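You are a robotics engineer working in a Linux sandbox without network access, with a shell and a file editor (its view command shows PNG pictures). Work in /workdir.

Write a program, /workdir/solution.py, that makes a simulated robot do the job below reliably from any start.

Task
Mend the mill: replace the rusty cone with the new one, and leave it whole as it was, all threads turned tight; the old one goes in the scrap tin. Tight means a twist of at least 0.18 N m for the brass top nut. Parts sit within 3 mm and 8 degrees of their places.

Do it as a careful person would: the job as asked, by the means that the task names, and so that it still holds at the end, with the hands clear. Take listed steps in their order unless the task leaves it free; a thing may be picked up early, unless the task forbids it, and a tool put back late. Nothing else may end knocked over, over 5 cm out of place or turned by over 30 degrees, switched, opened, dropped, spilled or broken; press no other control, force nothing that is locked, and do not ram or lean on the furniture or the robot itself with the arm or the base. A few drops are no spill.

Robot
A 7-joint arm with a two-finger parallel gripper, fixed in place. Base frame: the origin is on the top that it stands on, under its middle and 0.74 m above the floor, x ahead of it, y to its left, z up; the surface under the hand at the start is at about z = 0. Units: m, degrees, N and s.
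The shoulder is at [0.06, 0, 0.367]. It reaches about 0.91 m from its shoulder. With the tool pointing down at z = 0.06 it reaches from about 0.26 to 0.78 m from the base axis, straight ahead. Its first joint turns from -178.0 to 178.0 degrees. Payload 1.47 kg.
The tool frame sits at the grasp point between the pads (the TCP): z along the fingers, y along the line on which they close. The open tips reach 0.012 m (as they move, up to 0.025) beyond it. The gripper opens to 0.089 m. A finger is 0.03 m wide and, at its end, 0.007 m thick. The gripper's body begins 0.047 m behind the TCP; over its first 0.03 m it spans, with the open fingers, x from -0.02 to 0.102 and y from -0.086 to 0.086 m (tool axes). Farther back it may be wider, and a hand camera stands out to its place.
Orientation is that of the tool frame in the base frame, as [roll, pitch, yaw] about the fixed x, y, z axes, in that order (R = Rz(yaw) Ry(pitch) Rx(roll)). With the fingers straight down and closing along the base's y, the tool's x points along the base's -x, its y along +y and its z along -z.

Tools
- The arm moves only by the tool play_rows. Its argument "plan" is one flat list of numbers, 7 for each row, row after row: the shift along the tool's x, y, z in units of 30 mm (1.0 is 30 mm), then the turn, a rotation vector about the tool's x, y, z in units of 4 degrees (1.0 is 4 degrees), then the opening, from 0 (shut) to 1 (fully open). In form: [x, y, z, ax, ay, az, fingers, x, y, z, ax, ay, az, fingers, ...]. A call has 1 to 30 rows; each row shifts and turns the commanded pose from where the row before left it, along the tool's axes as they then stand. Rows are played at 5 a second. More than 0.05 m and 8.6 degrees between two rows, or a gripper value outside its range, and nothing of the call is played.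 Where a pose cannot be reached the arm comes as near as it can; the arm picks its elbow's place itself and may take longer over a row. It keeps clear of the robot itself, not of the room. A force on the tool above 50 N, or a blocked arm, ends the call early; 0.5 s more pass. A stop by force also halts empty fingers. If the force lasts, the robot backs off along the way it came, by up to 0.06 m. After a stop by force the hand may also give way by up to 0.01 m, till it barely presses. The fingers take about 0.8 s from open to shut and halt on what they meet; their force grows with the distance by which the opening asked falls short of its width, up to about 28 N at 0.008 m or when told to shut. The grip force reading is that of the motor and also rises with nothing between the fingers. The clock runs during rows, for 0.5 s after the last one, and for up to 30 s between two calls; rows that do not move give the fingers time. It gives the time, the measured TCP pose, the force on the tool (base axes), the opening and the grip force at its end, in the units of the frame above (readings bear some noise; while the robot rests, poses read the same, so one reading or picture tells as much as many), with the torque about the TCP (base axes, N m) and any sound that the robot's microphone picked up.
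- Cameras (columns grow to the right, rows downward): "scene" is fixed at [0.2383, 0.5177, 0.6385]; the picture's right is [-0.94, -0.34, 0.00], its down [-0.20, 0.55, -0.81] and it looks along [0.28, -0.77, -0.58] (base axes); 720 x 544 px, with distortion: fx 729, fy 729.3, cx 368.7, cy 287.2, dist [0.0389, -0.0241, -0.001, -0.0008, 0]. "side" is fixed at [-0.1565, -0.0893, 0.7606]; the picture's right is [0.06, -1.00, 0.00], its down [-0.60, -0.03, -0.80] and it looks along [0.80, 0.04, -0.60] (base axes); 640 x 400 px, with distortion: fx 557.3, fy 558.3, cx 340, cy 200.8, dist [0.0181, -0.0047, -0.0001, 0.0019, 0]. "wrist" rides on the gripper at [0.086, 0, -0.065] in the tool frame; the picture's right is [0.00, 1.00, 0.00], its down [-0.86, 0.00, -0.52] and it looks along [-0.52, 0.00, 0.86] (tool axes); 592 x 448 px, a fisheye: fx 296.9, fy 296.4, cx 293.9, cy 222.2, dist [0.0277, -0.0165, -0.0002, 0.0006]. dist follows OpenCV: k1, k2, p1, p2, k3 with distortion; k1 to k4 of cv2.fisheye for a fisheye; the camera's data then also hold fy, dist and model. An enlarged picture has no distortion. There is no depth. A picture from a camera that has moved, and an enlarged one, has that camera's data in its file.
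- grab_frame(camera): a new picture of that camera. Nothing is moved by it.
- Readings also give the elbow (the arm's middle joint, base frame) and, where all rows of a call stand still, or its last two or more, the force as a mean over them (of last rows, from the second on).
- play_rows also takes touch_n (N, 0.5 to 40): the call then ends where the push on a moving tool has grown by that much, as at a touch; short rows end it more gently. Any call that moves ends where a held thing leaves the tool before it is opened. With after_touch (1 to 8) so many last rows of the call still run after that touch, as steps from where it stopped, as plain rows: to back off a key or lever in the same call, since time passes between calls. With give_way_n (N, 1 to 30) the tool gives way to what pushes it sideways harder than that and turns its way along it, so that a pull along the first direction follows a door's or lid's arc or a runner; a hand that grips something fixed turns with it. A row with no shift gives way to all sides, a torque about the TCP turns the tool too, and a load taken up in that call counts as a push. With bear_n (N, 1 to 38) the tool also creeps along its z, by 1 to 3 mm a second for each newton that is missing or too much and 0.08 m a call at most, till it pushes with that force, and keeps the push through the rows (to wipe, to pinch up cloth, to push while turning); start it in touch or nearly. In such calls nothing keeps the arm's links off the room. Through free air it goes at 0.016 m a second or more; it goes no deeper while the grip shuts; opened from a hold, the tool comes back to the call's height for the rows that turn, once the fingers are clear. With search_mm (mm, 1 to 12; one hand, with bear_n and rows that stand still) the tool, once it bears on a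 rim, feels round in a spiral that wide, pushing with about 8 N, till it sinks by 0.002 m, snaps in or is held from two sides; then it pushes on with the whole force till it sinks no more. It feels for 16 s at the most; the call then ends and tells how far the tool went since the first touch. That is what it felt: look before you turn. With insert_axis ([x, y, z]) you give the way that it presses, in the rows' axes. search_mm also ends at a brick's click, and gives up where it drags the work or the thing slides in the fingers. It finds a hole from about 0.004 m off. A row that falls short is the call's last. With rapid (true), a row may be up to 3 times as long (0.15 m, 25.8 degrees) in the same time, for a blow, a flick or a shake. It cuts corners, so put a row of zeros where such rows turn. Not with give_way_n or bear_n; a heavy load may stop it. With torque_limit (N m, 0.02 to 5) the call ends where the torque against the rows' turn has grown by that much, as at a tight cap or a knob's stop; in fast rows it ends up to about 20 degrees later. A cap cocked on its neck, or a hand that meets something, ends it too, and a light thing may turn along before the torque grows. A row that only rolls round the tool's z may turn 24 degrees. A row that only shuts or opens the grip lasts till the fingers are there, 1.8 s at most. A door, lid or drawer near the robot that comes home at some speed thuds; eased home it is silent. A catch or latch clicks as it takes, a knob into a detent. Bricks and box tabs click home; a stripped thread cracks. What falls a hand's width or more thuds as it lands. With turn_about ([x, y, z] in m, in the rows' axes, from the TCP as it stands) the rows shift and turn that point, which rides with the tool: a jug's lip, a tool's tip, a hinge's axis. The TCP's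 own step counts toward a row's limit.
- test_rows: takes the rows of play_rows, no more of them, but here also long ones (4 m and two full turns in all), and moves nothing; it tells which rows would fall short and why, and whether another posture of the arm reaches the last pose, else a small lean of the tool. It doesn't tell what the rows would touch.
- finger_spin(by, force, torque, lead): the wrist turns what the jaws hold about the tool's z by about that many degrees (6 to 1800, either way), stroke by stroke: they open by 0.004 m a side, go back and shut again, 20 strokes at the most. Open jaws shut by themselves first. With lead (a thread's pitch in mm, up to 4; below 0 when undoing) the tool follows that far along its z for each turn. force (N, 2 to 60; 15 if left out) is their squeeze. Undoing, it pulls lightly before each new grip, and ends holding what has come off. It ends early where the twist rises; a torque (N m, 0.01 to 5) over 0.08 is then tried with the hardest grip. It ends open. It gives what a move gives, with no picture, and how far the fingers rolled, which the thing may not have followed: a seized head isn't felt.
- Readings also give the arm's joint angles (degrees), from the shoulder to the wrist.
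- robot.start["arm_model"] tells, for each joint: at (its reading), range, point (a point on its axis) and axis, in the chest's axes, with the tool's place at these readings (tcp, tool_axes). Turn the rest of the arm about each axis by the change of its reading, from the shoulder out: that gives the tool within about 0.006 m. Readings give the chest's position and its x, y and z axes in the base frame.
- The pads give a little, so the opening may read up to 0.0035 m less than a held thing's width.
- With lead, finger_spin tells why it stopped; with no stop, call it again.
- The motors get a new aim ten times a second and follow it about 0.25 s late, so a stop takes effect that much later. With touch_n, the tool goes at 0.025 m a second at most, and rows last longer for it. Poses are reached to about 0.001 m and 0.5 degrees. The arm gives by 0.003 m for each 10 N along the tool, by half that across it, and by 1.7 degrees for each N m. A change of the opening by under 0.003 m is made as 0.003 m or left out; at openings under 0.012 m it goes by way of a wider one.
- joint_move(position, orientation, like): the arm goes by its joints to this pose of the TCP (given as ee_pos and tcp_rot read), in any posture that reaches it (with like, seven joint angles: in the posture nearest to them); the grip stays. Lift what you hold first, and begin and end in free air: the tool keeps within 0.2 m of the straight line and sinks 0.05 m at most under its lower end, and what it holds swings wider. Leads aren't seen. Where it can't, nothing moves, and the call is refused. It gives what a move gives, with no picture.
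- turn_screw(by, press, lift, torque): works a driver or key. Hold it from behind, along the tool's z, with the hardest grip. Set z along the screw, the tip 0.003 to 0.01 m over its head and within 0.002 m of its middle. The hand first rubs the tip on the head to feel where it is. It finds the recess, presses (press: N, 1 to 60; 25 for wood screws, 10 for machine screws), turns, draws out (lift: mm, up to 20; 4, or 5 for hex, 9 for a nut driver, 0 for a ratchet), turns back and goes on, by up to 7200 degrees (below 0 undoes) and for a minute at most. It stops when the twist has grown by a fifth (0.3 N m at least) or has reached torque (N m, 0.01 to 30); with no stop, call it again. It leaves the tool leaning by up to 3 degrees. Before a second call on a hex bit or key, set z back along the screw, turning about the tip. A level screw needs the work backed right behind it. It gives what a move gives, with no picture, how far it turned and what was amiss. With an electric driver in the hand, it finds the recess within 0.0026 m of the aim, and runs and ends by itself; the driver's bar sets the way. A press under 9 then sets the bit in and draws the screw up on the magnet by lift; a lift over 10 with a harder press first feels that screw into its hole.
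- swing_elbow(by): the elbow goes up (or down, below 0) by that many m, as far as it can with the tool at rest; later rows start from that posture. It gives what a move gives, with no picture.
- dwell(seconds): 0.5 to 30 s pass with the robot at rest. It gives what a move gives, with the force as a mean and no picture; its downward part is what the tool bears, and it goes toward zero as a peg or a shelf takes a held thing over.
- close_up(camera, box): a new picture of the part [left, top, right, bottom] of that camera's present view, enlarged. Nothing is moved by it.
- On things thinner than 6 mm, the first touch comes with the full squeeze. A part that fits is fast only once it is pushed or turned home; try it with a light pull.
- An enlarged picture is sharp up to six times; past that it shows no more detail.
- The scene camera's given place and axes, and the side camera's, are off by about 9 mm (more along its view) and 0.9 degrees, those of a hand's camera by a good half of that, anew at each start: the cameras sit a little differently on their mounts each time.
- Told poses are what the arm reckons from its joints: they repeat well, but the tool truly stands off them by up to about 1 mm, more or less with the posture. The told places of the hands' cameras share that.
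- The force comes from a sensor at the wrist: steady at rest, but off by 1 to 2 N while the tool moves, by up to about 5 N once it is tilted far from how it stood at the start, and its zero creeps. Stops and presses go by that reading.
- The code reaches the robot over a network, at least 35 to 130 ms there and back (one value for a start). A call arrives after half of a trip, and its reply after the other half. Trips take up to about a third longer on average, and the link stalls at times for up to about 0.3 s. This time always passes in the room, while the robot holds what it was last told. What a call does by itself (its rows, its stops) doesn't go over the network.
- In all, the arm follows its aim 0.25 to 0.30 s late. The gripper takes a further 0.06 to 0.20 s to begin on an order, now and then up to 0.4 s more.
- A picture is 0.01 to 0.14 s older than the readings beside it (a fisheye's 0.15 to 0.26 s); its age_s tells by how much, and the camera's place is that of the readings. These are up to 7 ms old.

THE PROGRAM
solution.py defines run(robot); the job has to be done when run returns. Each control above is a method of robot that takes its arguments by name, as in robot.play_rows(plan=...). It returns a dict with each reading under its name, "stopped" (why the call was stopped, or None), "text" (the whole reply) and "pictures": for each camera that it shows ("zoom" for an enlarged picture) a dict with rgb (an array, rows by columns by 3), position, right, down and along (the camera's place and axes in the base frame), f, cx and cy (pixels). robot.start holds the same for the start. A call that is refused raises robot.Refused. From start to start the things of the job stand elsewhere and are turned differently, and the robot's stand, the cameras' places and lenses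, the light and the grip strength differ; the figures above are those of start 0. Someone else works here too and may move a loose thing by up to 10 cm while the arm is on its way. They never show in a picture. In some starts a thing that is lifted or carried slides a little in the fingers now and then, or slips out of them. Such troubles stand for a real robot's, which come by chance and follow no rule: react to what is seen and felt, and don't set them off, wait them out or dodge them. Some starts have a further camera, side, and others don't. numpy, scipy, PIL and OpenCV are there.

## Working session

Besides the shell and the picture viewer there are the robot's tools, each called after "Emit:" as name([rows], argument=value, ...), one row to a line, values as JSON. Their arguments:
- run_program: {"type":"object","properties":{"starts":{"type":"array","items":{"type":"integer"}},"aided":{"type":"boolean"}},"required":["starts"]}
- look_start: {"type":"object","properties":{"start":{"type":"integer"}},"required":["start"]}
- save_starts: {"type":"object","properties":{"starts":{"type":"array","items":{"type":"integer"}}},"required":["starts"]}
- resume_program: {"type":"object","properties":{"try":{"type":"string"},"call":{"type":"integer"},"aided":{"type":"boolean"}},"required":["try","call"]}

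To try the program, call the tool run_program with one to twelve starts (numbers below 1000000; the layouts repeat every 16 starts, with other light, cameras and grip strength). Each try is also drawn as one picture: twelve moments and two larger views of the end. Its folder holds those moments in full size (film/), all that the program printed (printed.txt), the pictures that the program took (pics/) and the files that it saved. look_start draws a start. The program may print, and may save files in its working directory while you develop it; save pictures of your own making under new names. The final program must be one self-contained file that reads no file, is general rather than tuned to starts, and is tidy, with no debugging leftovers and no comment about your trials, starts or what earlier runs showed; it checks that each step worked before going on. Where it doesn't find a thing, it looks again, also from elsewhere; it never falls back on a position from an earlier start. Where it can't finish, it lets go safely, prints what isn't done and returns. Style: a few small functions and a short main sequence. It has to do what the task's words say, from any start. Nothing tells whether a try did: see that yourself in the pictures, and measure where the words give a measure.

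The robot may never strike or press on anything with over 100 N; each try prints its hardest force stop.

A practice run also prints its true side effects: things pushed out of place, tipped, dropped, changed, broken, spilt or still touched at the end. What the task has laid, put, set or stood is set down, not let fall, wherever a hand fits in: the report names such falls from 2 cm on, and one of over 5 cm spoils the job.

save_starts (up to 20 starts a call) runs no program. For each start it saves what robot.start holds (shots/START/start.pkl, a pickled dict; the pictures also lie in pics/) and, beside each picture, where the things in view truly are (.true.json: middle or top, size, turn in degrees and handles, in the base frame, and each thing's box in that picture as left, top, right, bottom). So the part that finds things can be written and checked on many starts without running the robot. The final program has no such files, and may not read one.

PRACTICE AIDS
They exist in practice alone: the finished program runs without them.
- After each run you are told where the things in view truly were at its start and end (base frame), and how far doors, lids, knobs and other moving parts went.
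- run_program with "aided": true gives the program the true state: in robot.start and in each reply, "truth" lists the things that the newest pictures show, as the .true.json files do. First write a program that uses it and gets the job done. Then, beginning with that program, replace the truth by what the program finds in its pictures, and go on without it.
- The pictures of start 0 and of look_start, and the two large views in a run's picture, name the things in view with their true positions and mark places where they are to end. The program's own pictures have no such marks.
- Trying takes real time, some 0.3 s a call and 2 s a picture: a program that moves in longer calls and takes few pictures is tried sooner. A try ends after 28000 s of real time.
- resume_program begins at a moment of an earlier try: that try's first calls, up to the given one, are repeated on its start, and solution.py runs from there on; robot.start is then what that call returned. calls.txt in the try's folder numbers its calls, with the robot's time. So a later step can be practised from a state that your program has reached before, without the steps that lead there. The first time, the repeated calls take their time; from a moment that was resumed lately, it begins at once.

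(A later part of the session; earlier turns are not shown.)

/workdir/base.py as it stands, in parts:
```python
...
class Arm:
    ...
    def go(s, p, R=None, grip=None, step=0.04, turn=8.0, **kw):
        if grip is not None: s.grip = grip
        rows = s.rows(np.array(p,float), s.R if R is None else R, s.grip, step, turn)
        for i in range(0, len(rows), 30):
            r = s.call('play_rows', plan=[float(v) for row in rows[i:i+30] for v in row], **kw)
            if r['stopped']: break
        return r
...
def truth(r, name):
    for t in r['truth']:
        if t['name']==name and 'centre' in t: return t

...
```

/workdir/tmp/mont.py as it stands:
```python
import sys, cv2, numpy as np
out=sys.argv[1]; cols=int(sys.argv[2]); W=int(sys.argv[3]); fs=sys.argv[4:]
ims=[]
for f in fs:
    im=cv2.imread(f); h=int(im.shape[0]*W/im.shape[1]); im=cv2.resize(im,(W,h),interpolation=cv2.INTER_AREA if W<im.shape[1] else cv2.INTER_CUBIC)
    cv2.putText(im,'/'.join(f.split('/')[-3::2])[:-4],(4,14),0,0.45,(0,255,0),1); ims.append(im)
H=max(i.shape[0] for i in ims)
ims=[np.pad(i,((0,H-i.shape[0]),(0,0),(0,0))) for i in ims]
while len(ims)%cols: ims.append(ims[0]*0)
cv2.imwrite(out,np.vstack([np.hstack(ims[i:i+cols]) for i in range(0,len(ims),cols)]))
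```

Emit:
resume_program(try="004_start0", call=9, aided=true)

```text
start 0: the program ran to its end; ended at 221 s after 20 calls; force stops 0; side effects: mill nut is still touched; picture: runs/005_start0/film.png
truly, at the start (base frame, m): pimento mill middle [0.551, -0.008, 0.081], turned -97.0 degrees; new cone middle [0.508, -0.229, 0.026], turned -17.0 degrees; mill crank middle [0.547, -0.041, 0.155], turned -97.0 degrees; brass top nut middle [0.551, -0.008, 0.161], turned -97.0 degrees; rusty cone middle [0.551, -0.008, 0.112], turned -97.0 degrees; scrap tin top [0.401, -0.154, 0.004], turned -44.0 degrees; wooden pusher middle [0.33, -0.026, 0.035], turned -45.0 degrees; thumb nut middle [0.317, 0.054, 0.012], turned -45.0 degrees; crank grip middle [0.346, 0.134, 0.023], turned -45.0 degrees; grater drum middle [0.409, 0.185, 0.046], turned -45.0 degrees; grater crank middle [0.423, 0.084, 0.016], turned 45.0 degrees; thumb nut middle [0.273, 0.01, 0.012], turned -45.0 degrees; lock pin middle [0.25, 0.073, 0.009], turned -45.0 degrees; scrap tin middle [0.401, -0.154, 0.011], turned -44.0 degrees; green grater base middle [0.265, 0.258, 0.023], turned -45.0 degrees
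truly, at the end (base frame, m): pimento mill middle [0.551, -0.008, 0.081], turned -97.0 degrees; new cone middle [0.508, -0.229, 0.026], turned -17.0 degrees; mill crank middle [0.547, -0.042, 0.152], turned -96.0 degrees; brass top nut middle [0.421, 0.051, 0.145], turned 91.0 degrees; rusty cone middle [0.551, -0.009, 0.112], turned -96.0 degrees; scrap tin top [0.401, -0.154, 0.004], turned -44.0 degrees; grater crank middle [0.423, 0.084, 0.016], turned 45.0 degrees; crank grip middle [0.346, 0.134, 0.023], turned -45.0 degrees; wooden pusher middle [0.33, -0.026, 0.035], turned -45.0 degrees; thumb nut middle [0.317, 0.054, 0.012], turned -45.0 degrees; grater drum middle [0.409, 0.185, 0.046], turned -45.0 degrees; thumb nut middle [0.273, 0.01, 0.012], turned -45.0 degrees; lock pin middle [0.25, 0.073, 0.009], turned -45.0 degrees; scrap tin middle [0.401, -0.154, 0.011], turned -44.0 degrees; green grater base middle [0.265, 0.258, 0.023], turned -45.0 degrees; pimento mill leaflet middle [0.738, 0.111, 0.133], turned -47.0 degrees
6] 91.0 1 t 210.1
8 play_rows {} -> [0.481, -0.0087, 0.2203] [-179.1, 0.1, -160.4] F [0.3, 0.3, -0.8] T [-0.02, 0.06, -0.02] w 0.0255 28.3 stop None []
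   rel brass top nut [  0.   -0.3 -16.3] 91.0 1 t 210.9
9 play_rows {} -> [0.4512, -0.0083, 0.2203] [-179.1, 0.1, -160.4] F [0.4, 0.1, -0.8] T [0.0, 0.07, -0.02] w 0.0255 28.1 stop None []
   rel brass top nut [ -0.2  -0.7 -16.3] 91.0 1 t 211.7
10 play_rows {} -> [0.4211, -0.0084, 0.221] [-179.1, 0.1, -160.4] F [0.2, 0.1, -1.0] T [0.01, 0.04, -0.01] w 0.0255 28.2 stop None []
   rel brass top nut [ -0.1  -0.6 -16. ] 91.0 1 t 212.5
11 play_rows {} -> [0.4212, -0.0083, 0.1899] [-179.1, 0.0, -160.4] F [0.5, 0.5, -1.2] T [-0.06, 0.08, -0.01] w 0.0255 27.7 stop None []
   rel brass top nut [ -0.2  -0.7 -15.9] 91.0 1 t 213.3
12 play_rows {} -> [0.4215, -0.0077, 0.1602] [-179.1, 0.0, -160.4] F [0.6, -0.1, -0.8] T [0.03, 0.09, -0.01] w 0.0255 27.7 stop None []
   rel brass top nut [ -0.5  -0.3 -16.2] 91.0 1 t 214.1
13 play_rows {} -> [0.4212, -0.0079, 0.1304] [-179.2, 0.0, -160.5] F [0.3, 0.4, -0.9] T [-0.04, 0.04, -0.02] w 0.0255 28.2 stop None []
   rel brass top nut [ -0.2  -0.1 -16.4] 91.0 1 t 214.9
14 play_rows {} -> [0.4217, -0.0083, 0.1002] [-179.1, 0.0, -160.5] F [0.4, 0.1, -0.6] T [0.0, 0.07, -0.02] w 0.0255 27.9 stop None []
   rel brass top nut [ -0.7  -0.7 -16.2] 91.0 1 t 215.7
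15 play_rows {} -> [0.4205, -0.0079, 0.0701] [-179.2, 0.0, -160.4] F [0.4, 0.2, -0.9] T [-0.01, 0.06, -0.02] w 0.0255 28.0 stop None []
   rel brass top nut [ -0.5  -0.1 -16.1] 91.0 1 t 216.6
16 play_rows {} -> [0.4207, -0.0077, 0.1001] [-179.1, 0.0, -160.4] F [0.4, 0.2, -1.0] T [0.0, 0.07, -0.02] w 0.0255 27.2 stop None []
   rel brass top nut [ -0.7  -0.3 -16.1] 91.0 1 t 217.4
17 play_rows {} -> [0.4209, -0.0079, 0.1303] [-179.2, 0.0, -160.4] F [0.2, -0.1, -0.8] T [0.03, 0.04, -0.02] w 0.0255 28.2 stop None []
   rel brass top nut [ -0.9  -0.1 -16.3] 91.0 1 t 218.2
18 play_rows {} -> [0.4207, -0.0081, 0.1611] [-179.1, 0.0, -160.4] F [0.4, 0.0, -0.8] T [0.01, 0.06, -0.03] w 0.0255 27.7 stop None []
   rel brass top nut [ -0.7   0.1 -16.1] 91.0 1 t 219.1
19 play_rows {} -> [0.4213, 0.0212, 0.1603] [-179.1, 0.0, -160.5] F [0.5, -0.1, -0.7] T [0.02, 0.08, -0.02] w 0.0255 27.8 stop None []
   rel brass top nut [ -0.3  -0.2 -16.3] 91.0 1 t 219.8
20 play_rows {} -> [0.4209, 0.0517, 0.1608] [-179.1, 0.0, -160.5] F [0.4, -0.1, -0.8] T [0.03, 0.07, -0.02] w 0.0255 27.9 stop None []
   rel brass top nut [  0.1  -0.7 -15.8] 91.0 1 t 220.6
```

```bash
cd /workdir; cat base.py > solution.py; cat >> solution.py <<'E'

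def rel(a, r, name):
    t = truth(r, name)
    if t: print('   rel', name, np.round((np.array(t['centre'])-a.p)*1000,1), t['yaw'], t['tilt'], 't', r.get('clock'))
def run(robot):
    a = Arm(robot)
    a.grip=0
    rel(a, robot.start, 'brass top nut')
    for d in [[0,0,.03],[0.04,0,0.03],[-0.1,0,0],[0.1,0,0.05],[-0.1,0,0.05],[0,0,-0.1]]:
        r = a.go(a.p+d); rel(a, r, 'brass top nut')
        if r['stopped']: break
E
```

```text
(no output)
```

Emit:
resume_program(try="004_start0", call=9, aided=true)

```text
start 0: the program ran to its end; ended at 211 s after 6 calls; force stops 0; side effects: mill nut is still touched; picture: runs/006_start0/film.png
truly, at the start (base frame, m): pimento mill middle [0.551, -0.008, 0.081], turned -97.0 degrees; new cone middle [0.508, -0.229, 0.026], turned -17.0 degrees; mill crank middle [0.547, -0.041, 0.155], turned -97.0 degrees; brass top nut middle [0.551, -0.008, 0.161], turned -97.0 degrees; rusty cone middle [0.551, -0.008, 0.112], turned -97.0 degrees; scrap tin top [0.401, -0.154, 0.004], turned -44.0 degrees; wooden pusher middle [0.33, -0.026, 0.035], turned -45.0 degrees; thumb nut middle [0.317, 0.054, 0.012], turned -45.0 degrees; crank grip middle [0.346, 0.134, 0.023], turned -45.0 degrees; grater drum middle [0.409, 0.185, 0.046], turned -45.0 degrees; grater crank middle [0.423, 0.084, 0.016], turned 45.0 degrees; thumb nut middle [0.273, 0.01, 0.012], turned -45.0 degrees; lock pin middle [0.25, 0.073, 0.009], turned -45.0 degrees; scrap tin middle [0.401, -0.154, 0.011], turned -44.0 degrees; green grater base middle [0.265, 0.258, 0.023], turned -45.0 degrees
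truly, at the end (base frame, m): pimento mill middle [0.551, -0.008, 0.081], turned -97.0 degrees; new cone middle [0.508, -0.229, 0.026], turned -17.0 degrees; mill crank middle [0.547, -0.042, 0.152], turned -96.0 degrees; brass top nut middle [0.491, -0.009, 0.23], turned 92.0 degrees; rusty cone middle [0.551, -0.009, 0.112], turned -96.0 degrees; scrap tin top [0.401, -0.154, 0.004], turned -44.0 degrees; grater crank middle [0.423, 0.084, 0.016], turned 45.0 degrees; wooden pusher middle [0.33, -0.026, 0.035], turned -45.0 degrees; grater drum middle [0.409, 0.185, 0.046], turned -45.0 degrees; scrap tin middle [0.401, -0.154, 0.011], turned -44.0 degrees; thumb nut middle [0.317, 0.054, 0.012], turned -45.0 degrees; crank grip middle [0.346, 0.134, 0.023], turned -45.0 degrees; pimento mill leaflet middle [0.738, 0.111, 0.133], turned -47.0 degrees; thumb nut middle [0.273, 0.01, 0.012], turned -45.0 degrees; lock pin middle [0.25, 0.073, 0.009], turned -45.0 degrees; green grater base middle [0.265, 0.258, 0.023], turned -45.0 degrees
   rel brass top nut [ -0.2  -0.2 -15.9] 91.0 1 t 204.5
1 play_rows {} -> [0.5506, -0.0085, 0.221] [-179.2, 0.0, -160.4] F [0.4, 0.2, -0.9] T [-0.03, 0.07, -0.02] w 0.0255 28.0 stop None []
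   rel brass top nut [ -0.6  -0.5 -16. ] 91.0 1 t 205.3
2 play_rows {} -> [0.5914, -0.0088, 0.2501] [-179.1, -0.1, -160.4] F [0.3, 0.0, -0.8] T [0.0, 0.04, -0.01] w 0.0255 28.3 stop None []
   rel brass top nut [ -0.4  -0.2 -16.1] 91.0 1 t 206.3
3 play_rows {} -> [0.4906, -0.0083, 0.2503] [-179.1, 0.1, -160.4] F [0.7, -0.2, -0.5] T [0.04, 0.12, -0.03] w 0.0255 28.3 stop None []
   rel brass top nut [ -0.6  -0.7 -19.3] 91.0 1 t 207.5
4 play_rows {} -> [0.5911, -0.0088, 0.3] [-179.2, -0.1, -160.4] F [0.1, 0.3, -1.0] T [-0.03, 0.02, -0.02] w 0.0255 27.9 stop None []
   rel brass top nut [ -0.1  -0.2 -20. ] 91.0 1 t 208.7
5 play_rows {} -> [0.4913, -0.0086, 0.3497] [-179.1, 0.1, -160.4] F [0.3, 0.0, -0.8] T [0.02, 0.05, -0.02] w 0.0255 28.0 stop None []
   rel brass top nut [ -0.3  -0.4 -19.7] 91.0 1 t 209.9
6 play_rows {} -> [0.4911, -0.0084, 0.2495] [-179.2, 0.0, -160.4] F [0.0, 0.3, -0.9] T [-0.03, 0.02, -0.01] w 0.0255 27.7 stop None []
   rel brass top nut [ -0.1  -0.6 -19.5] 92.0 1 t 211.1
```

```bash
cd /workdir; cat > base.py <<'E'
import numpy as np, cv2, pickle
from scipy.spatial.transform import Rotation as Rot

def down(yaw, lean=0.0):
    """Tool axes, fingers down; yaw is the way the camera looks (deg)."""
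    return Rot.from_euler('z', yaw, degrees=True).as_matrix() @ Rot.from_euler('y', -lean, degrees=True).as_matrix() @ np.diag([-1., 1, -1])

class Arm:
    def __init__(s, robot):
        s.robot = robot; s.last = robot.start; s.grip = min(1.0, s.last['grip_width']/0.089); s.n=0
        if s.last['grasp_force']>5: s.grip=0.
        s.cp, s.cR = s.p, s.R
    @property
    def p(s): return np.array(s.last['ee_pos'])
    @property
    def R(s): return Rot.from_euler('xyz', s.last['tcp_rot'], degrees=True).as_matrix()
    @property
    def yaw(s): return np.degrees(np.arctan2(-s.R[1,0], -s.R[0,0]))
    def call(s, name, **kw):
        r = getattr(s.robot, name)(**kw)
        s.n+=1
        if 'ee_pos' in r:
            s.last = r
            if r['stopped'] or name!='play_rows' or 'bear_n' in kw or 'give_way_n' in kw: s.cp, s.cR = s.p, s.R
            print(s.n, name[:6], *[f'{k}={v}' for k,v in kw.items() if k!='plan'], r['ee_pos'], 'y%.1f'%s.yaw, 'e', np.round((s.p-s.cp)*1000,1), np.round(Rot.from_matrix(s.R@s.cR.T).as_rotvec(degrees=True),1), 'F', r['contact_force'], 'Tz', r['wrist_torque'][2], 'w', r['grip_width'], r['grasp_force'], 'j7', r['joint angles'][6], r['stopped'] or '')
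        return r
    def go(s, p=None, R=None, grip=None, step=0.04, turn=8.0, settle=0, **kw):
        if grip is not None: s.grip = grip/0.089
        p = s.cp if p is None else np.array(p,float); R = s.cR if R is None else R
        p0, R0 = s.cp, s.cR
        rv = Rot.from_matrix(R0.T @ R).as_rotvec()
        n = max(1, int(np.ceil(max(np.linalg.norm(p-p0)/step, np.degrees(np.linalg.norm(rv))/turn))))
        rows=[[*((R0 @ Rot.from_rotvec(rv*i/n).as_matrix()).T @ (p-p0)/n/0.03), *(np.degrees(rv)/n/4), s.grip] for i in range(n)]+[[0]*6+[s.grip]]*settle
        s.cp, s.cR = p, R
        for i in range(0, len(rows), 30):
            r = s.call('play_rows', plan=[float(v) for row in rows[i:i+30] for v in row], **kw)
            if r['stopped']: break
        return r
    def spin_to(s, p, yaw):
        j = s.last['joint angles'][6]
        az0 = np.degrees(np.arctan2(s.p[1], s.p[0])); az1=np.degrees(np.arctan2(p[1],p[0]))
        d = (yaw - s.yaw + 180)%360-180
        jn = j + (az1-az0) - d
        if jn>172: d+=360
        if jn<-172: d-=360
        p0=s.cp.copy(); y0=s.yaw
        k=int(abs(d)//150)+1
        for i in range(1,k+1): r=s.go(p0+(np.array(p)-p0)*i/k, down(y0+d*i/k))
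        return r
    def zoom(s, pt, size):
        pc = s.R.T@(np.array(pt)-s.p)-[0.086,0,-0.065]
        x,y,z = pc[1], pc@[-0.856,0,-0.516], pc@[-0.516,0,0.856]
        rr=np.hypot(x,y); th=np.arctan2(rr,z); u=296+297*th*x/rr; v=224+297*th*y/rr
        h=max(49,size/2/np.linalg.norm(pc)*297)
        return s.call('close_up', camera='wrist', box=[int(max(0,u-h)),int(max(0,v-h)),int(min(592,u+h)),int(min(448,v+h))])

def truth(r, name):
    for t in r['truth']:
        if t['name']==name and 'centre' in t: return t
def show(r, *names):
    for t in r.get('truth',[]):
        if t['name'] in (names or ALL) and 'centre' in t: print('   #', t['name'], t['centre'], t['yaw'], t['tilt'], t['foot_top_z'])
ALL=('pimento mill','brass top nut','mill crank','rusty cone','new cone')
STD=('ee_pos','tcp_rot','contact_force','wrist_torque','grip_width','grasp_force','elbow','chest position','chest axes','joint angles')
def extra(r):
    print('   >', ' | '.join(l for l in r['text'].split('\n') if l.split(':')[0] not in STD))
E
cat base.py > solution.py; cat >> solution.py <<'E'

def run(robot):
    a = Arm(robot)
    m = np.array(truth(robot.start,'brass top nut')['centre'])[:2]
    cy = truth(robot.start,'mill crank')['yaw']+180
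    N='brass top nut'; C='mill crank'
    a.spin_to([*m,0.30], cy)
    a.go([*m,0.25], grip=0.045, settle=2)
    a.go([*m,0.175], settle=2)
    for i in range(5):
        r = a.call('finger_spin', by=-900, force=30, lead=-0.8); extra(r); show(r,N,C,'pimento mill')
        if r['grasp_force']>3: break
    a.grip=0
    a.go(a.p+[0,0,0.03], down(a.yaw))
    P=[0.20,-0.60]
    a.spin_to([*P,0.22], cy)
    show(a.go([*P,0.04]),N)
    show(a.go([*P,0.01], touch_n=3),N)
    show(a.go(grip=0.045),N)
    a.go([*P,0.08]); a.zoom([*P,0.01],0.05)
    a.go([*P,0.23]); a.go([*m,0.23],settle=2); a.zoom([*m,0.15],0.05)
    a.go([*m,0.162],settle=2); show(a.go(grip=0),C)
    a.zoom([*m,0.15],0.05)
    show(a.go([*m,0.20],step=0.01),C)
    a.zoom([*m,0.16],0.07)
    Q=[0.13,-0.52]
    show(a.go([*Q,0.22]),C)
    show(a.go([*Q,0.05]),C)
    show(a.go([*Q,0.01], touch_n=3),C)
    show(a.go(grip=0.045),C)
    show(a.go([*Q,0.08]),C); a.zoom([*Q,0.01],0.05)
    a.go([*Q,0.23]); a.go([*m,0.21],settle=2); a.zoom([*m,0.14],0.05)
E
```

```text
(no output)
```

Emit:
run_program(starts=[4], aided=true)

```text
start 4: the program ran to its end; ended at 250 s after 31 calls; force stops 0; side effects: none; picture: runs/007_start4/film.png
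truly, at the start (base frame, m): pimento mill middle [0.39, -0.564, 0.081], turned -89.0 degrees; new cone middle [0.211, -0.423, 0.026], turned -178.0 degrees; mill crank middle [0.39, -0.597, 0.155], turned -89.0 degrees; brass top nut middle [0.39, -0.564, 0.161], turned -89.0 degrees; rusty cone middle [0.39, -0.564, 0.112], turned -89.0 degrees; scrap tin top [0.331, -0.371, 0.004], turned 127.0 degrees; wooden pusher middle [0.215, -0.252, 0.035], turned -90.0 degrees; thumb nut middle [0.2, -0.186, 0.012], turned -90.0 degrees; thumb nut middle [0.262, -0.186, 0.012], turned -90.0 degrees; scrap tin middle [0.331, -0.371, 0.011], turned 127.0 degrees; lock pin middle [0.229, -0.125, 0.009], turned -90.0 degrees; grater crank middle [0.358, -0.24, 0.016], turned 0.0 degrees; crank grip middle [0.34, -0.15, 0.023], turned -90.0 degrees
truly, at the end (base frame, m): pimento mill middle [0.39, -0.564, 0.081], turned -89.0 degrees; new cone middle [0.211, -0.423, 0.026], turned -178.0 degrees; mill crank middle [0.132, -0.553, 0.017], turned -89.0 degrees; brass top nut middle [0.201, -0.601, 0.011], turned 91.0 degrees; rusty cone middle [0.39, -0.564, 0.112], turned -89.0 degrees; scrap tin top [0.331, -0.371, 0.004], turned 127.0 degrees; pimento mill leaflet middle [0.612, -0.441, 0.133], turned -94.0 degrees; scrap tin middle [0.331, -0.371, 0.011], turned 127.0 degrees; grater crank middle [0.358, -0.24, 0.016], turned 0.0 degrees; wooden pusher middle [0.215, -0.252, 0.035], turned -90.0 degrees; grater drum middle [0.42, -0.158, 0.046], turned -90.0 degrees; thumb nut middle [0.262, -0.186, 0.012], turned -90.0 degrees
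 lies on the row's line, as far along as the tool got
   # brass top nut [0.201, -0.602, 0.011] 91.0 1 [0.0, 0.021]
12 play_r [0.201, -0.6008, 0.026] y91.4 e [ 1.1  0.4 -0.1] [0. 0. 0.] F [-0.2, 0.0, -0.1] Tz 0.01 w 0.0452 0.1 j7 -1.6 
   # brass top nut [0.201, -0.601, 0.011] 91.0 0 [0.0, 0.021]
13 play_r [0.2005, -0.5995, 0.0804] y91.4 e [0.5 0.5 0.4] [ 0.  -0.1 -0. ] F [0.0, -0.3, -0.2] Tz 0.0 w 0.0452 0.1 j7 -0.9 
15 play_r [0.2005, -0.5987, 0.2301] y91.3 e [0.5 1.3 0.1] [-0.2 -0.1 -0.1] F [0.1, 0.5, -1.0] Tz 0.02 w 0.0452 0.0 j7 2.4 
16 play_r [0.391, -0.5632, 0.2296] y91.3 e [ 1.   0.8 -0.4] [-0.2 -0.  -0.1] F [0.0, 0.1, -0.4] Tz 0.01 w 0.0452 0.2 j7 21.1 
18 play_r [0.391, -0.5637, 0.162] y91.3 e [1.  0.3 0. ] [-0.2 -0.  -0.1] F [-0.4, 0.5, -0.5] Tz 0.01 w 0.0452 0.1 j7 20.1 
19 play_r [0.3894, -0.5638, 0.1619] y91.2 e [-0.6  0.2 -0.1] [-0.2  0.1 -0.2] F [-2.8, 1.0, 0.5] Tz 0.01 w 0.0228 27.9 j7 20.1 
   # mill crank [0.391, -0.598, 0.152] -89.0 7 [0.13, 0.174]
21 play_r [0.3905, -0.5637, 0.1998] y91.3 e [ 0.5  0.3 -0.2] [-0.1 -0.1 -0.1] F [0.1, 0.1, -1.5] Tz 0.0 w 0.0228 27.7 j7 20.6 
   # mill crank [0.392, -0.598, 0.19] -89.0 7 [0.168, 0.212]
23 play_r [0.1311, -0.518, 0.2192] y91.4 e [ 1.1  2.  -0.8] [-0.2 -0.1 -0. ] F [-0.1, -0.3, -0.8] Tz 0.01 w 0.0228 28.0 j7 -2.3 
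   # mill crank [0.132, -0.553, 0.209] -89.0 7 [0.187, 0.232]
24 play_r [0.1306, -0.5199, 0.0495] y91.2 e [ 0.6  0.1 -0.5] [-0.3 -0.1 -0.2] F [0.3, 0.2, -0.8] Tz 0.01 w 0.0228 27.6 j7 -11.4 
   # mill crank [0.132, -0.555, 0.04] -89.0 7 [0.018, 0.062]
25 play_r touch_n=3 [0.1309, -0.5196, 0.0269] y91.2 e [0. 0. 0.] [0. 0. 0.] F [-0.3, 0.7, -0.5] Tz 0.01 w 0.0228 28.2 j7 -12.4 stopped in row 1: the force on the tool changed by as much as was asked; the commanded pose now lies on the row's line, as far along as the tool got
   # mill crank [0.132, -0.553, 0.02] -89.0 2 [0.002, 0.039]
26 play_r [0.1311, -0.5194, 0.0273] y91.3 e [0.2 0.2 0.4] [0.5 0.2 0.1] F [-0.1, 0.4, -0.2] Tz 0.01 w 0.0452 0.0 j7 -12.0 
   # mill crank [0.132, -0.553, 0.017] -89.0 0 [0.0, 0.034]
27 play_r [0.1301, -0.5194, 0.0806] y91.3 e [0.1 0.6 0.6] [0.5 0.2 0.1] F [0.2, 0.4, 0.0] Tz 0.01 w 0.0452 0.0 j7 -9.7 
   # mill crank [0.132, -0.553, 0.017] -89.0 0 [0.0, 0.034]
29 play_r [0.1309, -0.5201, 0.231] y91.3 e [ 0.9 -0.1  1. ] [0.4 0.2 0.1] F [-0.1, 0.2, 0.3] Tz 0.01 w 0.0452 0.1 j7 -2.0 
30 play_r [0.3906, -0.5647, 0.2097] y91.3 e [ 0.6 -0.7 -0.3] [0.5 0.2 0.1] F [-0.4, 0.2, -0.2] Tz 0.01 w 0.0452 0.0 j7 20.3
```

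```bash
cd /workdir; head -32 runs/007_start4/printed.txt | cut -c1-230; python3 tmp/mont.py tmp/a.png 3 592 runs/007_start4/pics/*zoom.png
```

```text
1 play_r [0.3903, -0.5636, 0.301] y90.9 e [0.3 0.4 1. ] [-0.1 -0.1 -0.1] F [0.2, 0.4, -0.6] Tz 0.0 w 0.0888 0.0 j7 32.9 
2 play_r [0.3905, -0.5634, 0.25] y90.9 e [0.5 0.6 0. ] [-0.1 -0.  -0.1] F [-0.2, -0.3, -0.4] Tz 0.0 w 0.0446 0.0 j7 34.1 
3 play_r [0.3902, -0.5637, 0.1757] y90.9 e [0.2 0.3 0.7] [-0.1 -0.  -0.1] F [-0.2, 0.3, 0.0] Tz 0.0 w 0.0446 0.1 j7 34.4 
4 finger by=-900 force=30 lead=-0.8 [0.3892, -0.5638, 0.1795] y-90.0 e [0. 0. 0.] [0. 0. 0.] F [0.0, 0.3, -0.2] Tz 0.0 w 0.0393 0.0 j7 -141.9 
   > clock: 80.0 | mean force: [-0.17, 0.35, -0.26] | fingers rolled: -900.0 | strokes: 7
   # pimento mill [0.39, -0.564, 0.081] -89.0 0 [0.0, 0.161]
   # mill crank [0.39, -0.598, 0.152] -89.0 7 [0.129, 0.175]
   # brass top nut [0.39, -0.564, 0.165] 91.0 0 [0.154, 0.175]
5 finger by=-900 force=30 lead=-0.8 [0.3893, -0.5641, 0.1825] y-69.9 e [0. 0. 0.] [0. 0. 0.] F [0.1, 0.2, 0.3] Tz 0.01 w 0.0393 0.1 j7 -162.8 
   > clock: 143.0 | mean force: [0.14, 0.19, 0.04] | fingers rolled: -740.0 | strokes: 5
   # pimento mill [0.39, -0.564, 0.081] -89.0 0 [0.0, 0.161]
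   # mill crank [0.39, -0.598, 0.152] -89.0 7 [0.129, 0.175]
   # brass top nut [0.39, -0.564, 0.167] 110.0 0 [0.157, 0.178]
6 finger by=-900 force=30 lead=-0.8 [0.3887, -0.5639, 0.1893] y-69.6 e [0. 0. 0.] [0. 0. 0.] F [-0.2, 0.1, -0.8] Tz 0.01 w 0.0257 28.3 j7 -163.5 it has come off its thread and is still held
   > clock: 216.7 | fingers rolled: -900.0 | strokes: 6 | stopped: it has come off its thread and is still held
   # pimento mill [0.39, -0.564, 0.081] -89.0 0 [0.0, 0.161]
   # mill crank [0.39, -0.598, 0.152] -89.0 7 [0.129, 0.175]
   # brass top nut [0.389, -0.565, 0.174] -70.0 1 [0.163, 0.185]
7 play_r [0.3894, -0.5634, 0.2199] y-69.6 e [0.7 0.5 0.6] [-0.2 -0.2  0. ] F [-0.2, 0.2, -0.7] Tz 0.02 w 0.0257 27.4 j7 -164.0 
8 play_r [0.2949, -0.5819, 0.2195] y-169.1 e [ 0.5  0.  -0.2] [-0.1  0.1  0.2] F [0.0, 0.0, -0.9] Tz 0.01 w 0.0257 28.1 j7 -80.5 
9 play_r [0.2004, -0.6, 0.219] y91.3 e [ 0.4  0.  -1. ] [ 0.1 -0.1  0.3] F [-0.3, 0.4, -1.1] Tz 0.01 w 0.0257 27.8 j7 2.3 
10 play_r [0.2, -0.6006, 0.0396] y91.3 e [ 0.  -0.6 -0.4] [ 0.1 -0.1  0.3] F [-0.4, -0.3, -1.0] Tz 0.01 w 0.0257 28.3 j7 -1.6 
   # brass top nut [0.201, -0.601, 0.024] 91.0 2 [0.013, 0.035]
11 play_r touch_n=3 [0.1999, -0.6012, 0.0261] y91.4 e [0. 0. 0.] [0. 0. 0.] F [-0.1, 0.9, -0.2] Tz 0.01 w 0.0257 28.0 j7 -1.7 stopped in row 1: the force on the tool changed by as much as was asked; the commanded pose now lies on 
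   # brass top nut [0.201, -0.602, 0.011] 91.0 1 [0.0, 0.021]
12 play_r [0.201, -0.6008, 0.026] y91.4 e [ 1.1  0.4 -0.1] [0. 0. 0.] F [-0.2, 0.0, -0.1] Tz 0.01 w 0.0452 0.1 j7 -1.6 
   # brass top nut [0.201, -0.601, 0.011] 91.0 0 [0.0, 0.021]
13 play_r [0.2005, -0.5995, 0.0804] y91.4 e [0.5 0.5 0.4] [ 0.  -0.1 -0. ] F [0.0, -0.3, -0.2] Tz 0.0 w 0.0452 0.1 j7 -0.9 
15 play_r [0.2005, -0.5987, 0.2301] y91.3 e [0.5 1.3 0.1] [-0.2 -0.1 -0.1] F [0.1, 0.5, -1.0] Tz 0.02 w 0.0452 0.0 j7 2.4 
16 play_r [0.391, -0.5632, 0.2296] y91.3 e [ 1.   0.8 -0.4] [-0.2 -0.  -0.1] F [0.0, 0.1, -0.4] Tz 0.01 w 0.0452 0.2 j7 21.1 
18 play_r [0.391, -0.5637, 0.162] y91.3 e [1.  0.3 0. ] [-0.2 -0.  -0.1] F [-0.4, 0.5, -0.5] Tz 0.01 w 0.0452 0.1 j7 20.1 
19 play_r [0.3894, -0.5638, 0.1619] y91.2 e [-0.6  0.2 -0.1] [-0.2  0.1 -0.2] F [-2.8, 1.0, 0.5] Tz 0.01 w 0.0228 27.9 j7 20.1 
```

View /workdir/tmp/a.png

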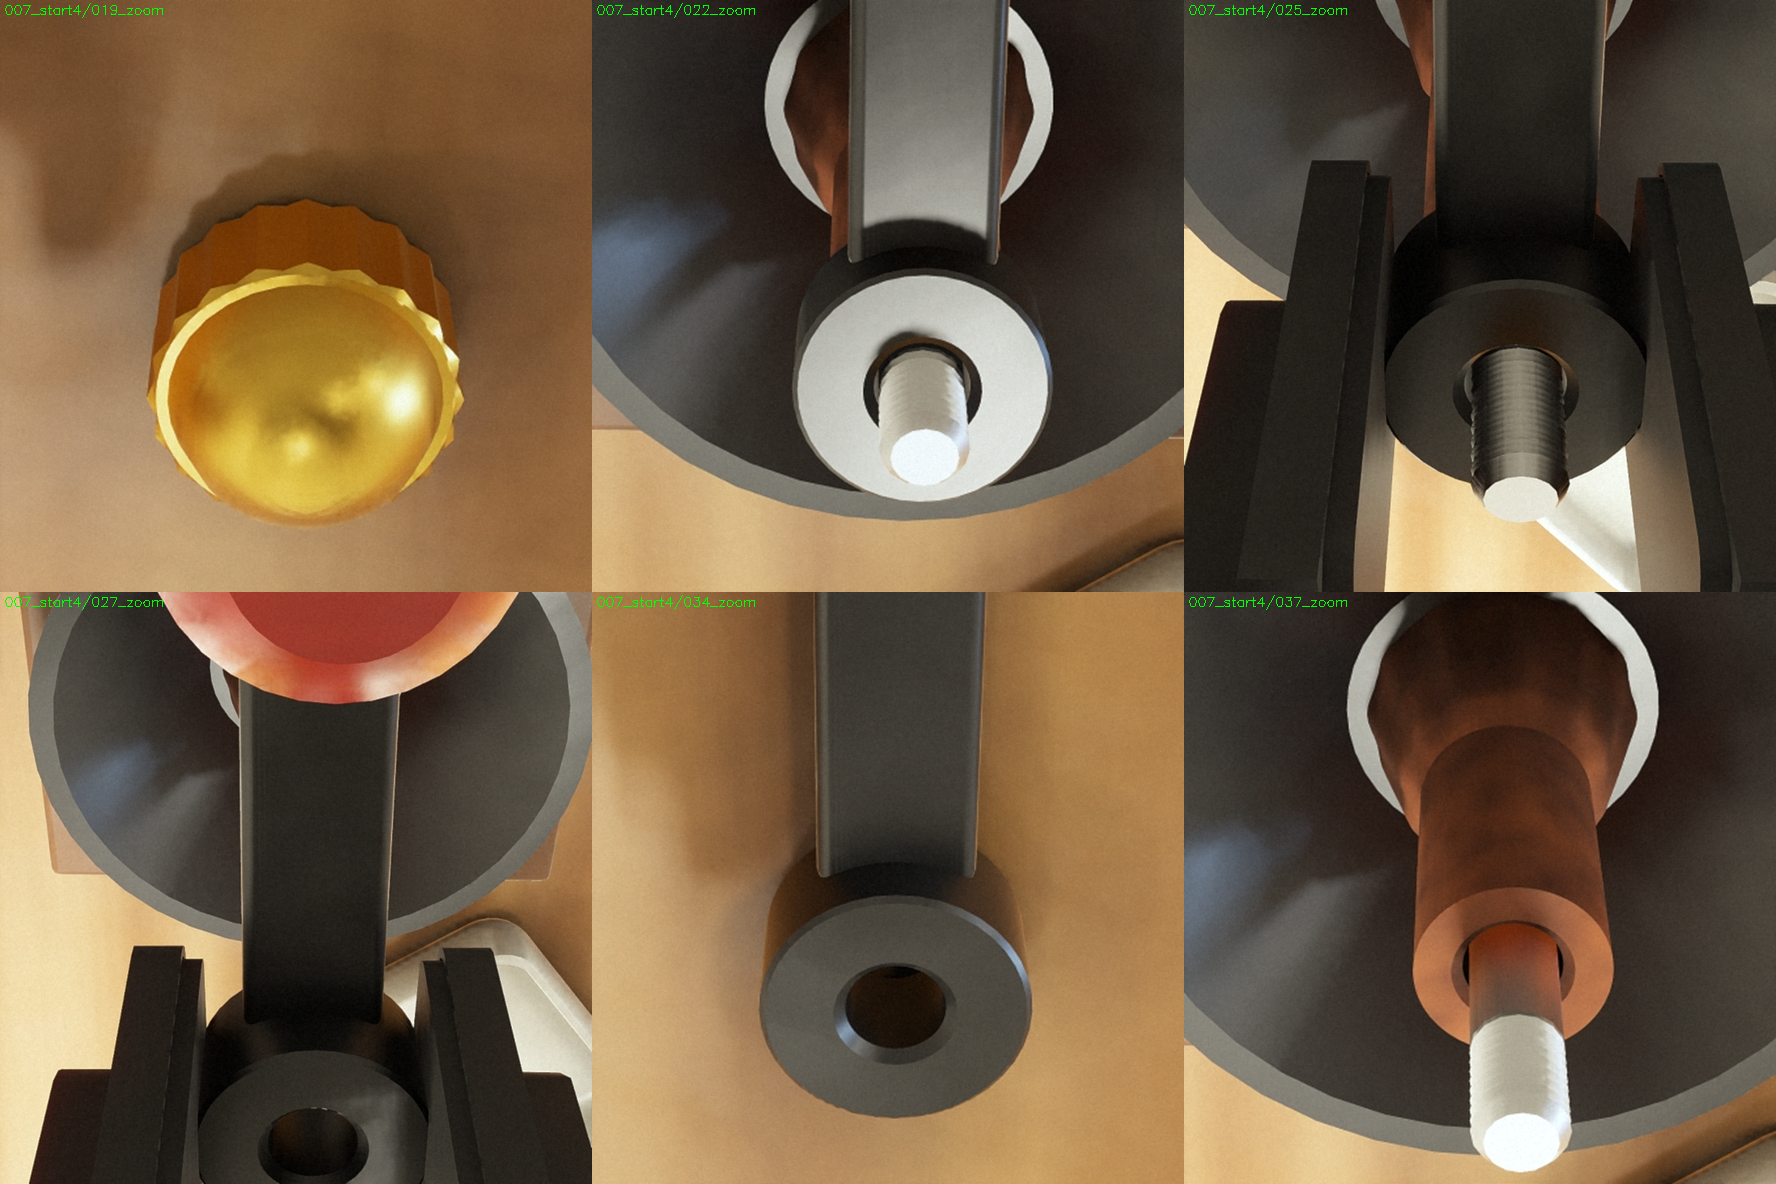

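```bash
cd /workdir; cat base.py > solution.py; cat >> solution.py <<'E'

def run(robot):
    a = Arm(robot)
    m = np.array([0.390,-0.564]); cy=91; a.cR=down(cy)
    N='brass top nut'; C='mill crank'; O='rusty cone'; W='new cone'
    tin=[0.331,-0.371]; c=[0.211,-0.423]; P=[0.201,-0.601]; Q=[0.1315,-0.520]
    a.go([*m,0.139],grip=0.04,settle=2); show(a.go(grip=0),O)
    show(a.go([*m,0.16],step=0.005),O)
    show(a.go([*m,0.235],step=0.02),O)
    a.zoom([*m,0.19],0.1)
    a.go([*tin,0.235]); a.go([*tin,0.07]); show(a.go([*tin,0.04],touch_n=3),O); show(a.go(grip=0.04),O)
    a.go([*tin,0.23]); a.go([*m,0.21],settle=2); a.zoom([*m,0.13],0.1); a.go([*m,0.23])
    a.go([*c,0.23]); a.go([*c,0.10],settle=2); a.zoom([*c,0.04],0.06); a.go([*c,0.053],settle=2); show(a.go(grip=0),W)
    a.go([*c,0.23]); show(a.go([*m,0.225],settle=2),W); a.zoom([*m,0.19],0.1)
    r=a.go([*m,0.12],touch_n=6); show(r,W); extra(r)
    show(a.go(grip=0.04),W); a.go([*m,0.23])
    a.go([*Q,0.23]); a.go([*Q,0.026],settle=2); show(a.go(grip=0),C)
    a.go([*Q,0.21]); show(a.go([*m,0.20],settle=2),C)
    r=a.go([*m,0.15],touch_n=6); show(r,C)
    show(a.go(grip=0.045),C); show(a.go([*m,0.21]),C)
    a.go([*P,0.21]); a.go([*P,0.026],settle=2); show(a.go(grip=0),N)
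    a.go([*P,0.21]); show(a.go([*m,0.20],settle=2),N)
    r=a.go([*m,0.16],touch_n=4); show(r,N,C)
    for i in range(5):
        r = a.call('finger_spin', by=900, force=30, lead=1.25, torque=0.3); extra(r); show(r,N,C,'pimento mill')
        if r['stopped']: break
    show(a.go(a.p+[0,0,0.06],grip=0.045))
    a.zoom([*m,0.15],0.1)
E
```

```text
(no output)
```

Emit:
resume_program(try="007_start4", call=31, aided=true)

```text
start 4: the program ran to its end; ended at 472 s after 43 calls; force stops 0; side effects: none; picture: runs/008_start4/film.png
truly, at the start (base frame, m): pimento mill middle [0.39, -0.564, 0.081], turned -89.0 degrees; new cone middle [0.211, -0.423, 0.026], turned -178.0 degrees; mill crank middle [0.39, -0.597, 0.155], turned -89.0 degrees; brass top nut middle [0.39, -0.564, 0.161], turned -89.0 degrees; rusty cone middle [0.39, -0.564, 0.112], turned -89.0 degrees; scrap tin top [0.331, -0.371, 0.004], turned 127.0 degrees; wooden pusher middle [0.215, -0.252, 0.035], turned -90.0 degrees; thumb nut middle [0.2, -0.186, 0.012], turned -90.0 degrees; thumb nut middle [0.262, -0.186, 0.012], turned -90.0 degrees; scrap tin middle [0.331, -0.371, 0.011], turned 127.0 degrees; lock pin middle [0.229, -0.125, 0.009], turned -90.0 degrees; grater crank middle [0.358, -0.24, 0.016], turned 0.0 degrees; crank grip middle [0.34, -0.15, 0.023], turned -90.0 degrees
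truly, at the end (base frame, m): pimento mill middle [0.39, -0.564, 0.081], turned -89.0 degrees; new cone middle [0.391, -0.564, 0.112], turned -178.0 degrees; mill crank middle [0.392, -0.597, 0.155], turned -88.0 degrees; brass top nut middle [0.39, -0.564, 0.161], turned 78.0 degrees; rusty cone middle [0.332, -0.373, 0.03], turned -89.0 degrees; scrap tin top [0.331, -0.371, 0.004], turned 127.0 degrees; pimento mill leaflet middle [0.612, -0.441, 0.133], turned -94.0 degrees; scrap tin middle [0.331, -0.371, 0.011], turned 127.0 degrees; grater crank middle [0.358, -0.24, 0.016], turned 0.0 degrees; wooden pusher middle [0.215, -0.252, 0.035], turned -90.0 degrees
0.5 0.7] [-0.1 -0.1 -0. ] F [-0.1, 0.1, -1.7] Tz 0.0 w 0.0257 27.8 j7 0.4 
37 play_r [0.3906, -0.5645, 0.2016] y91.3 e [ 0.6 -0.5  1.6] [-0.2 -0.1  0.1] F [-0.5, 0.5, -0.3] Tz 0.01 w 0.0257 28.0 j7 19.0 
   # brass top nut [0.391, -0.564, 0.185] 91.0 0 [0.174, 0.196]
38 play_r touch_n=4 [0.3897, -0.5649, 0.1856] y91.2 e [0. 0. 0.] [0. 0. 0.] F [0.2, -0.2, 0.8] Tz -0.01 w 0.0257 27.6 j7 18.8 stopped in row 2: the force on the tool changed by as much as was asked; the commanded pose now lies on the row's line, as far along as the tool got
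   # mill crank [0.392, -0.598, 0.152] -87.0 7 [0.129, 0.175]
   # brass top nut [0.39, -0.564, 0.169] 91.0 0 [0.158, 0.179]
39 finger by=900 force=30 lead=1.25 torque=0.3 [0.3901, -0.5638, 0.1828] y90.8 e [0. 0. 0.] [0. 0. 0.] F [0.4, 0.2, 0.1] Tz 0.01 w 0.0393 0.1 j7 21.8 
   > clock: 371.3 | mean force: [0.28, 0.02, 0.26] | fingers rolled: 900.0 | strokes: 7
   # pimento mill [0.39, -0.564, 0.081] -89.0 0 [0.0, 0.161]
   # mill crank [0.392, -0.598, 0.152] -87.0 7 [0.129, 0.175]
   # brass top nut [0.39, -0.564, 0.166] -89.0 0 [0.155, 0.176]
40 finger by=900 force=30 lead=1.25 torque=0.3 [0.3904, -0.5629, 0.1811] y90.2 e [0. 0. 0.] [0. 0. 0.] F [0.1, 0.4, -0.3] Tz 0.01 w 0.0393 0.0 j7 23.2 
   > clock: 433.9 | mean force: [-0.04, 0.21, -0.27] | fingers rolled: 900.0 | strokes: 7
   # pimento mill [0.39, -0.564, 0.081] -89.0 0 [0.0, 0.161]
   # mill crank [0.391, -0.598, 0.154] -89.0 3 [0.134, 0.173]
   # brass top nut [0.39, -0.564, 0.163] 90.0 0 [0.152, 0.173]
41 finger by=900 force=30 lead=1.25 torque=0.3 [0.39, -0.5635, 0.1796] y136.8 e [0. 0. 0.] [0. 0. 0.] F [-0.1, 0.1, 0.0] Tz 0.01 w 0.0393 0.0 j7 -19.6 the twist at the wrist rose to the torque asked for
   > clock: 470.8 | mean force: [0.13, 0.15, -0.2] | fingers rolled: 357.0 | strokes: 5 | stopped: the twist at the wrist rose to the torque asked for
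   # pimento mill [0.39, -0.564, 0.081] -89.0 0 [0.0, 0.161]
   # mill crank [0.392, -0.597, 0.155] -88.0 0 [0.138, 0.172]
   # brass top nut [0.39, -0.564, 0.161] 78.0 0 [0.151, 0.172]
42 play_r [0.3896, -0.5625, 0.2389] y136.8 e [-0.4  1.  -0.7] [-0.1  0.1  0. ] F [-0.3, 0.0, -0.3] Tz 0.01 w 0.0452 0.0 j7 -19.4 
   # pimento mill [0.39, -0.564, 0.081] -89.0 0 [0.0, 0.161]
   # new cone [0.391, -0.564, 0.112] -178.0 0 [0.086, 0.138]
   # mill crank [0.392, -0.597, 0.155] -88.0 0 [0.138, 0.172]
   # brass top nut [0.39, -0.564, 0.161] 78.0 0 [0.151, 0.172]
   # rusty cone [0.332, -0.373, 0.03] -89.0 0 [0.004, 0.056]
```

```bash
cd /workdir; head -52 runs/008_start4/printed.txt | cut -c1-170 | grep -v '^[0-9]* play_r \[.*w 0.0[34]'; python3 tmp/mont.py tmp/a.png 3 520 runs/008_start4/pics/*zoom.png
```

```text
2 play_r [0.3897, -0.5639, 0.1384] y91.2 e [-0.3  0.1 -0.6] [0.1 0.2 0.2] F [-1.5, -0.1, 0.1] Tz 0.0 w 0.0172 27.9 j7 19.3 
   # rusty cone [0.39, -0.564, 0.112] -89.0 0 [0.086, 0.138]
3 play_r [0.39, -0.5641, 0.1601] y91.3 e [ 0.  -0.1  0.1] [0.1 0.2 0.3] F [-0.4, 0.1, -0.9] Tz 0.01 w 0.0172 27.7 j7 19.6 
   # rusty cone [0.39, -0.564, 0.134] -89.0 0 [0.108, 0.16]
4 play_r [0.3899, -0.5635, 0.2347] y91.3 e [-0.1  0.5 -0.3] [0.2 0.2 0.3] F [-0.1, 0.5, -1.3] Tz 0.02 w 0.0172 28.2 j7 20.7 
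   # rusty cone [0.39, -0.564, 0.208] -89.0 0 [0.182, 0.234]
6 play_r [0.3308, -0.3717, 0.2351] y91.2 e [-0.2 -0.7  0.1] [-0.1 -0.   0.2] F [-0.7, -0.1, -1.4] Tz 0.01 w 0.0172 28.0 j7 32.5 
7 play_r [0.3313, -0.3729, 0.0694] y91.1 e [ 0.3 -1.9 -0.6] [-0.2 -0.   0.1] F [-0.1, 0.3, -0.9] Tz 0.0 w 0.0172 27.5 j7 19.9 
8 play_r touch_n=3 [0.3314, -0.3723, 0.0564] y91.2 e [0. 0. 0.] [0. 0. 0.] F [-0.3, 0.4, 0.3] Tz 0.01 w 0.0172 28.1 j7 18.9 stopped in row 1: the force on the tool change
   # rusty cone [0.332, -0.373, 0.03] -89.0 0 [0.004, 0.056]
   # rusty cone [0.332, -0.373, 0.03] -89.0 0 [0.004, 0.056]
18 play_r [0.2105, -0.4219, 0.0522] y91.2 e [-0.5  1.1 -0.8] [0. 0. 0.] F [0.1, 0.4, 0.1] Tz 0.0 w 0.0182 27.8 j7 -2.3 
   # new cone [0.211, -0.423, 0.026] -178.0 0 [0.0, 0.052]
19 play_r [0.2097, -0.4219, 0.2293] y91.2 e [-1.3  1.1 -0.7] [0. 0. 0.] F [0.2, 0.2, -1.4] Tz 0.01 w 0.0182 28.0 j7 15.8 
20 play_r [0.3892, -0.5633, 0.2234] y91.2 e [-0.8  0.7 -1.6] [ 0.  -0.1  0. ] F [-0.1, 0.4, -1.1] Tz 0.01 w 0.0182 28.1 j7 18.8 
   # new cone [0.39, -0.564, 0.197] -178.0 0 [0.171, 0.223]
22 play_r touch_n=6 [0.3895, -0.5637, 0.1381] y91.2 e [0. 0. 0.] [0. 0. 0.] F [-0.2, 0.7, 0.3] Tz 0.01 w 0.0182 27.3 j7 17.4 stopped in row 3: the force on the tool chang
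   # new cone [0.39, -0.565, 0.112] -178.0 0 [0.086, 0.138]
   > clock: 282.7 | joints allow a turn about the tool's z of: [170.0, -220.0] | stopped in row 3: the force on the tool changed by as much as was asked; the commanded po
   # new cone [0.39, -0.565, 0.112] -178.0 0 [0.086, 0.138]
27 play_r [0.1301, -0.5187, 0.0262] y91.2 e [-1.4  1.3  0.2] [-0.1 -0.  -0. ] F [0.2, 0.3, 0.2] Tz 0.01 w 0.0228 28.1 j7 -15.2 
   # mill crank [0.132, -0.553, 0.017] -88.0 0 [0.0, 0.034]
28 play_r [0.131, -0.5196, 0.2109] y91.2 e [-0.5  0.4  0.9] [0.1 0.  0. ] F [-0.1, 0.1, -0.8] Tz 0.01 w 0.0228 27.6 j7 -4.7 
29 play_r [0.3903, -0.5639, 0.2001] y91.2 e [0.3 0.1 0.1] [0. 0. 0.] F [0.1, 0.1, -0.5] Tz 0.01 w 0.0228 27.4 j7 18.6 
   # mill crank [0.392, -0.598, 0.191] -88.0 0 [0.174, 0.208]
30 play_r touch_n=6 [0.3893, -0.5633, 0.1841] y91.2 e [0. 0. 0.] [0. 0. 0.] F [-0.9, 0.0, -1.2] Tz 0.01 w 0.0228 27.7 j7 18.3 stopped in row 1: the force on the tool chan
   # mill crank [0.391, -0.597, 0.175] -88.0 0 [0.158, 0.192]
   # mill crank [0.391, -0.599, 0.162] -88.0 12 [0.135, 0.188]
   # mill crank [0.391, -0.599, 0.162] -88.0 12 [0.135, 0.188]
35 play_r [0.2018, -0.6019, 0.0271] y91.2 e [ 0.8 -0.9  1.1] [-0.2 -0.1 -0. ] F [0.3, -0.2, 0.0] Tz 0.01 w 0.0257 27.6 j7 -3.7 
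   # brass top nut [0.202, -0.601, 0.011] 91.0 0 [0.0, 0.021]
36 play_r [0.201, -0.6005, 0.2107] y91.2 e [0.  0.5 0.7] [-0.1 -0.1 -0. ] F [-0.1, 0.1, -1.7] Tz 0.0 w 0.0257 27.8 j7 0.4 
37 play_r [0.3906, -0.5645, 0.2016] y91.3 e [ 0.6 -0.5  1.6] [-0.2 -0.1  0.1] F [-0.5, 0.5, -0.3] Tz 0.01 w 0.0257 28.0 j7 19.0 
   # brass top nut [0.391, -0.564, 0.185] 91.0 0 [0.174, 0.196]
38 play_r touch_n=4 [0.3897, -0.5649, 0.1856] y91.2 e [0. 0. 0.] [0. 0. 0.] F [0.2, -0.2, 0.8] Tz -0.01 w 0.0257 27.6 j7 18.8 stopped in row 2: the force on the tool chan
   # mill crank [0.392, -0.598, 0.152] -87.0 7 [0.129, 0.175]
```

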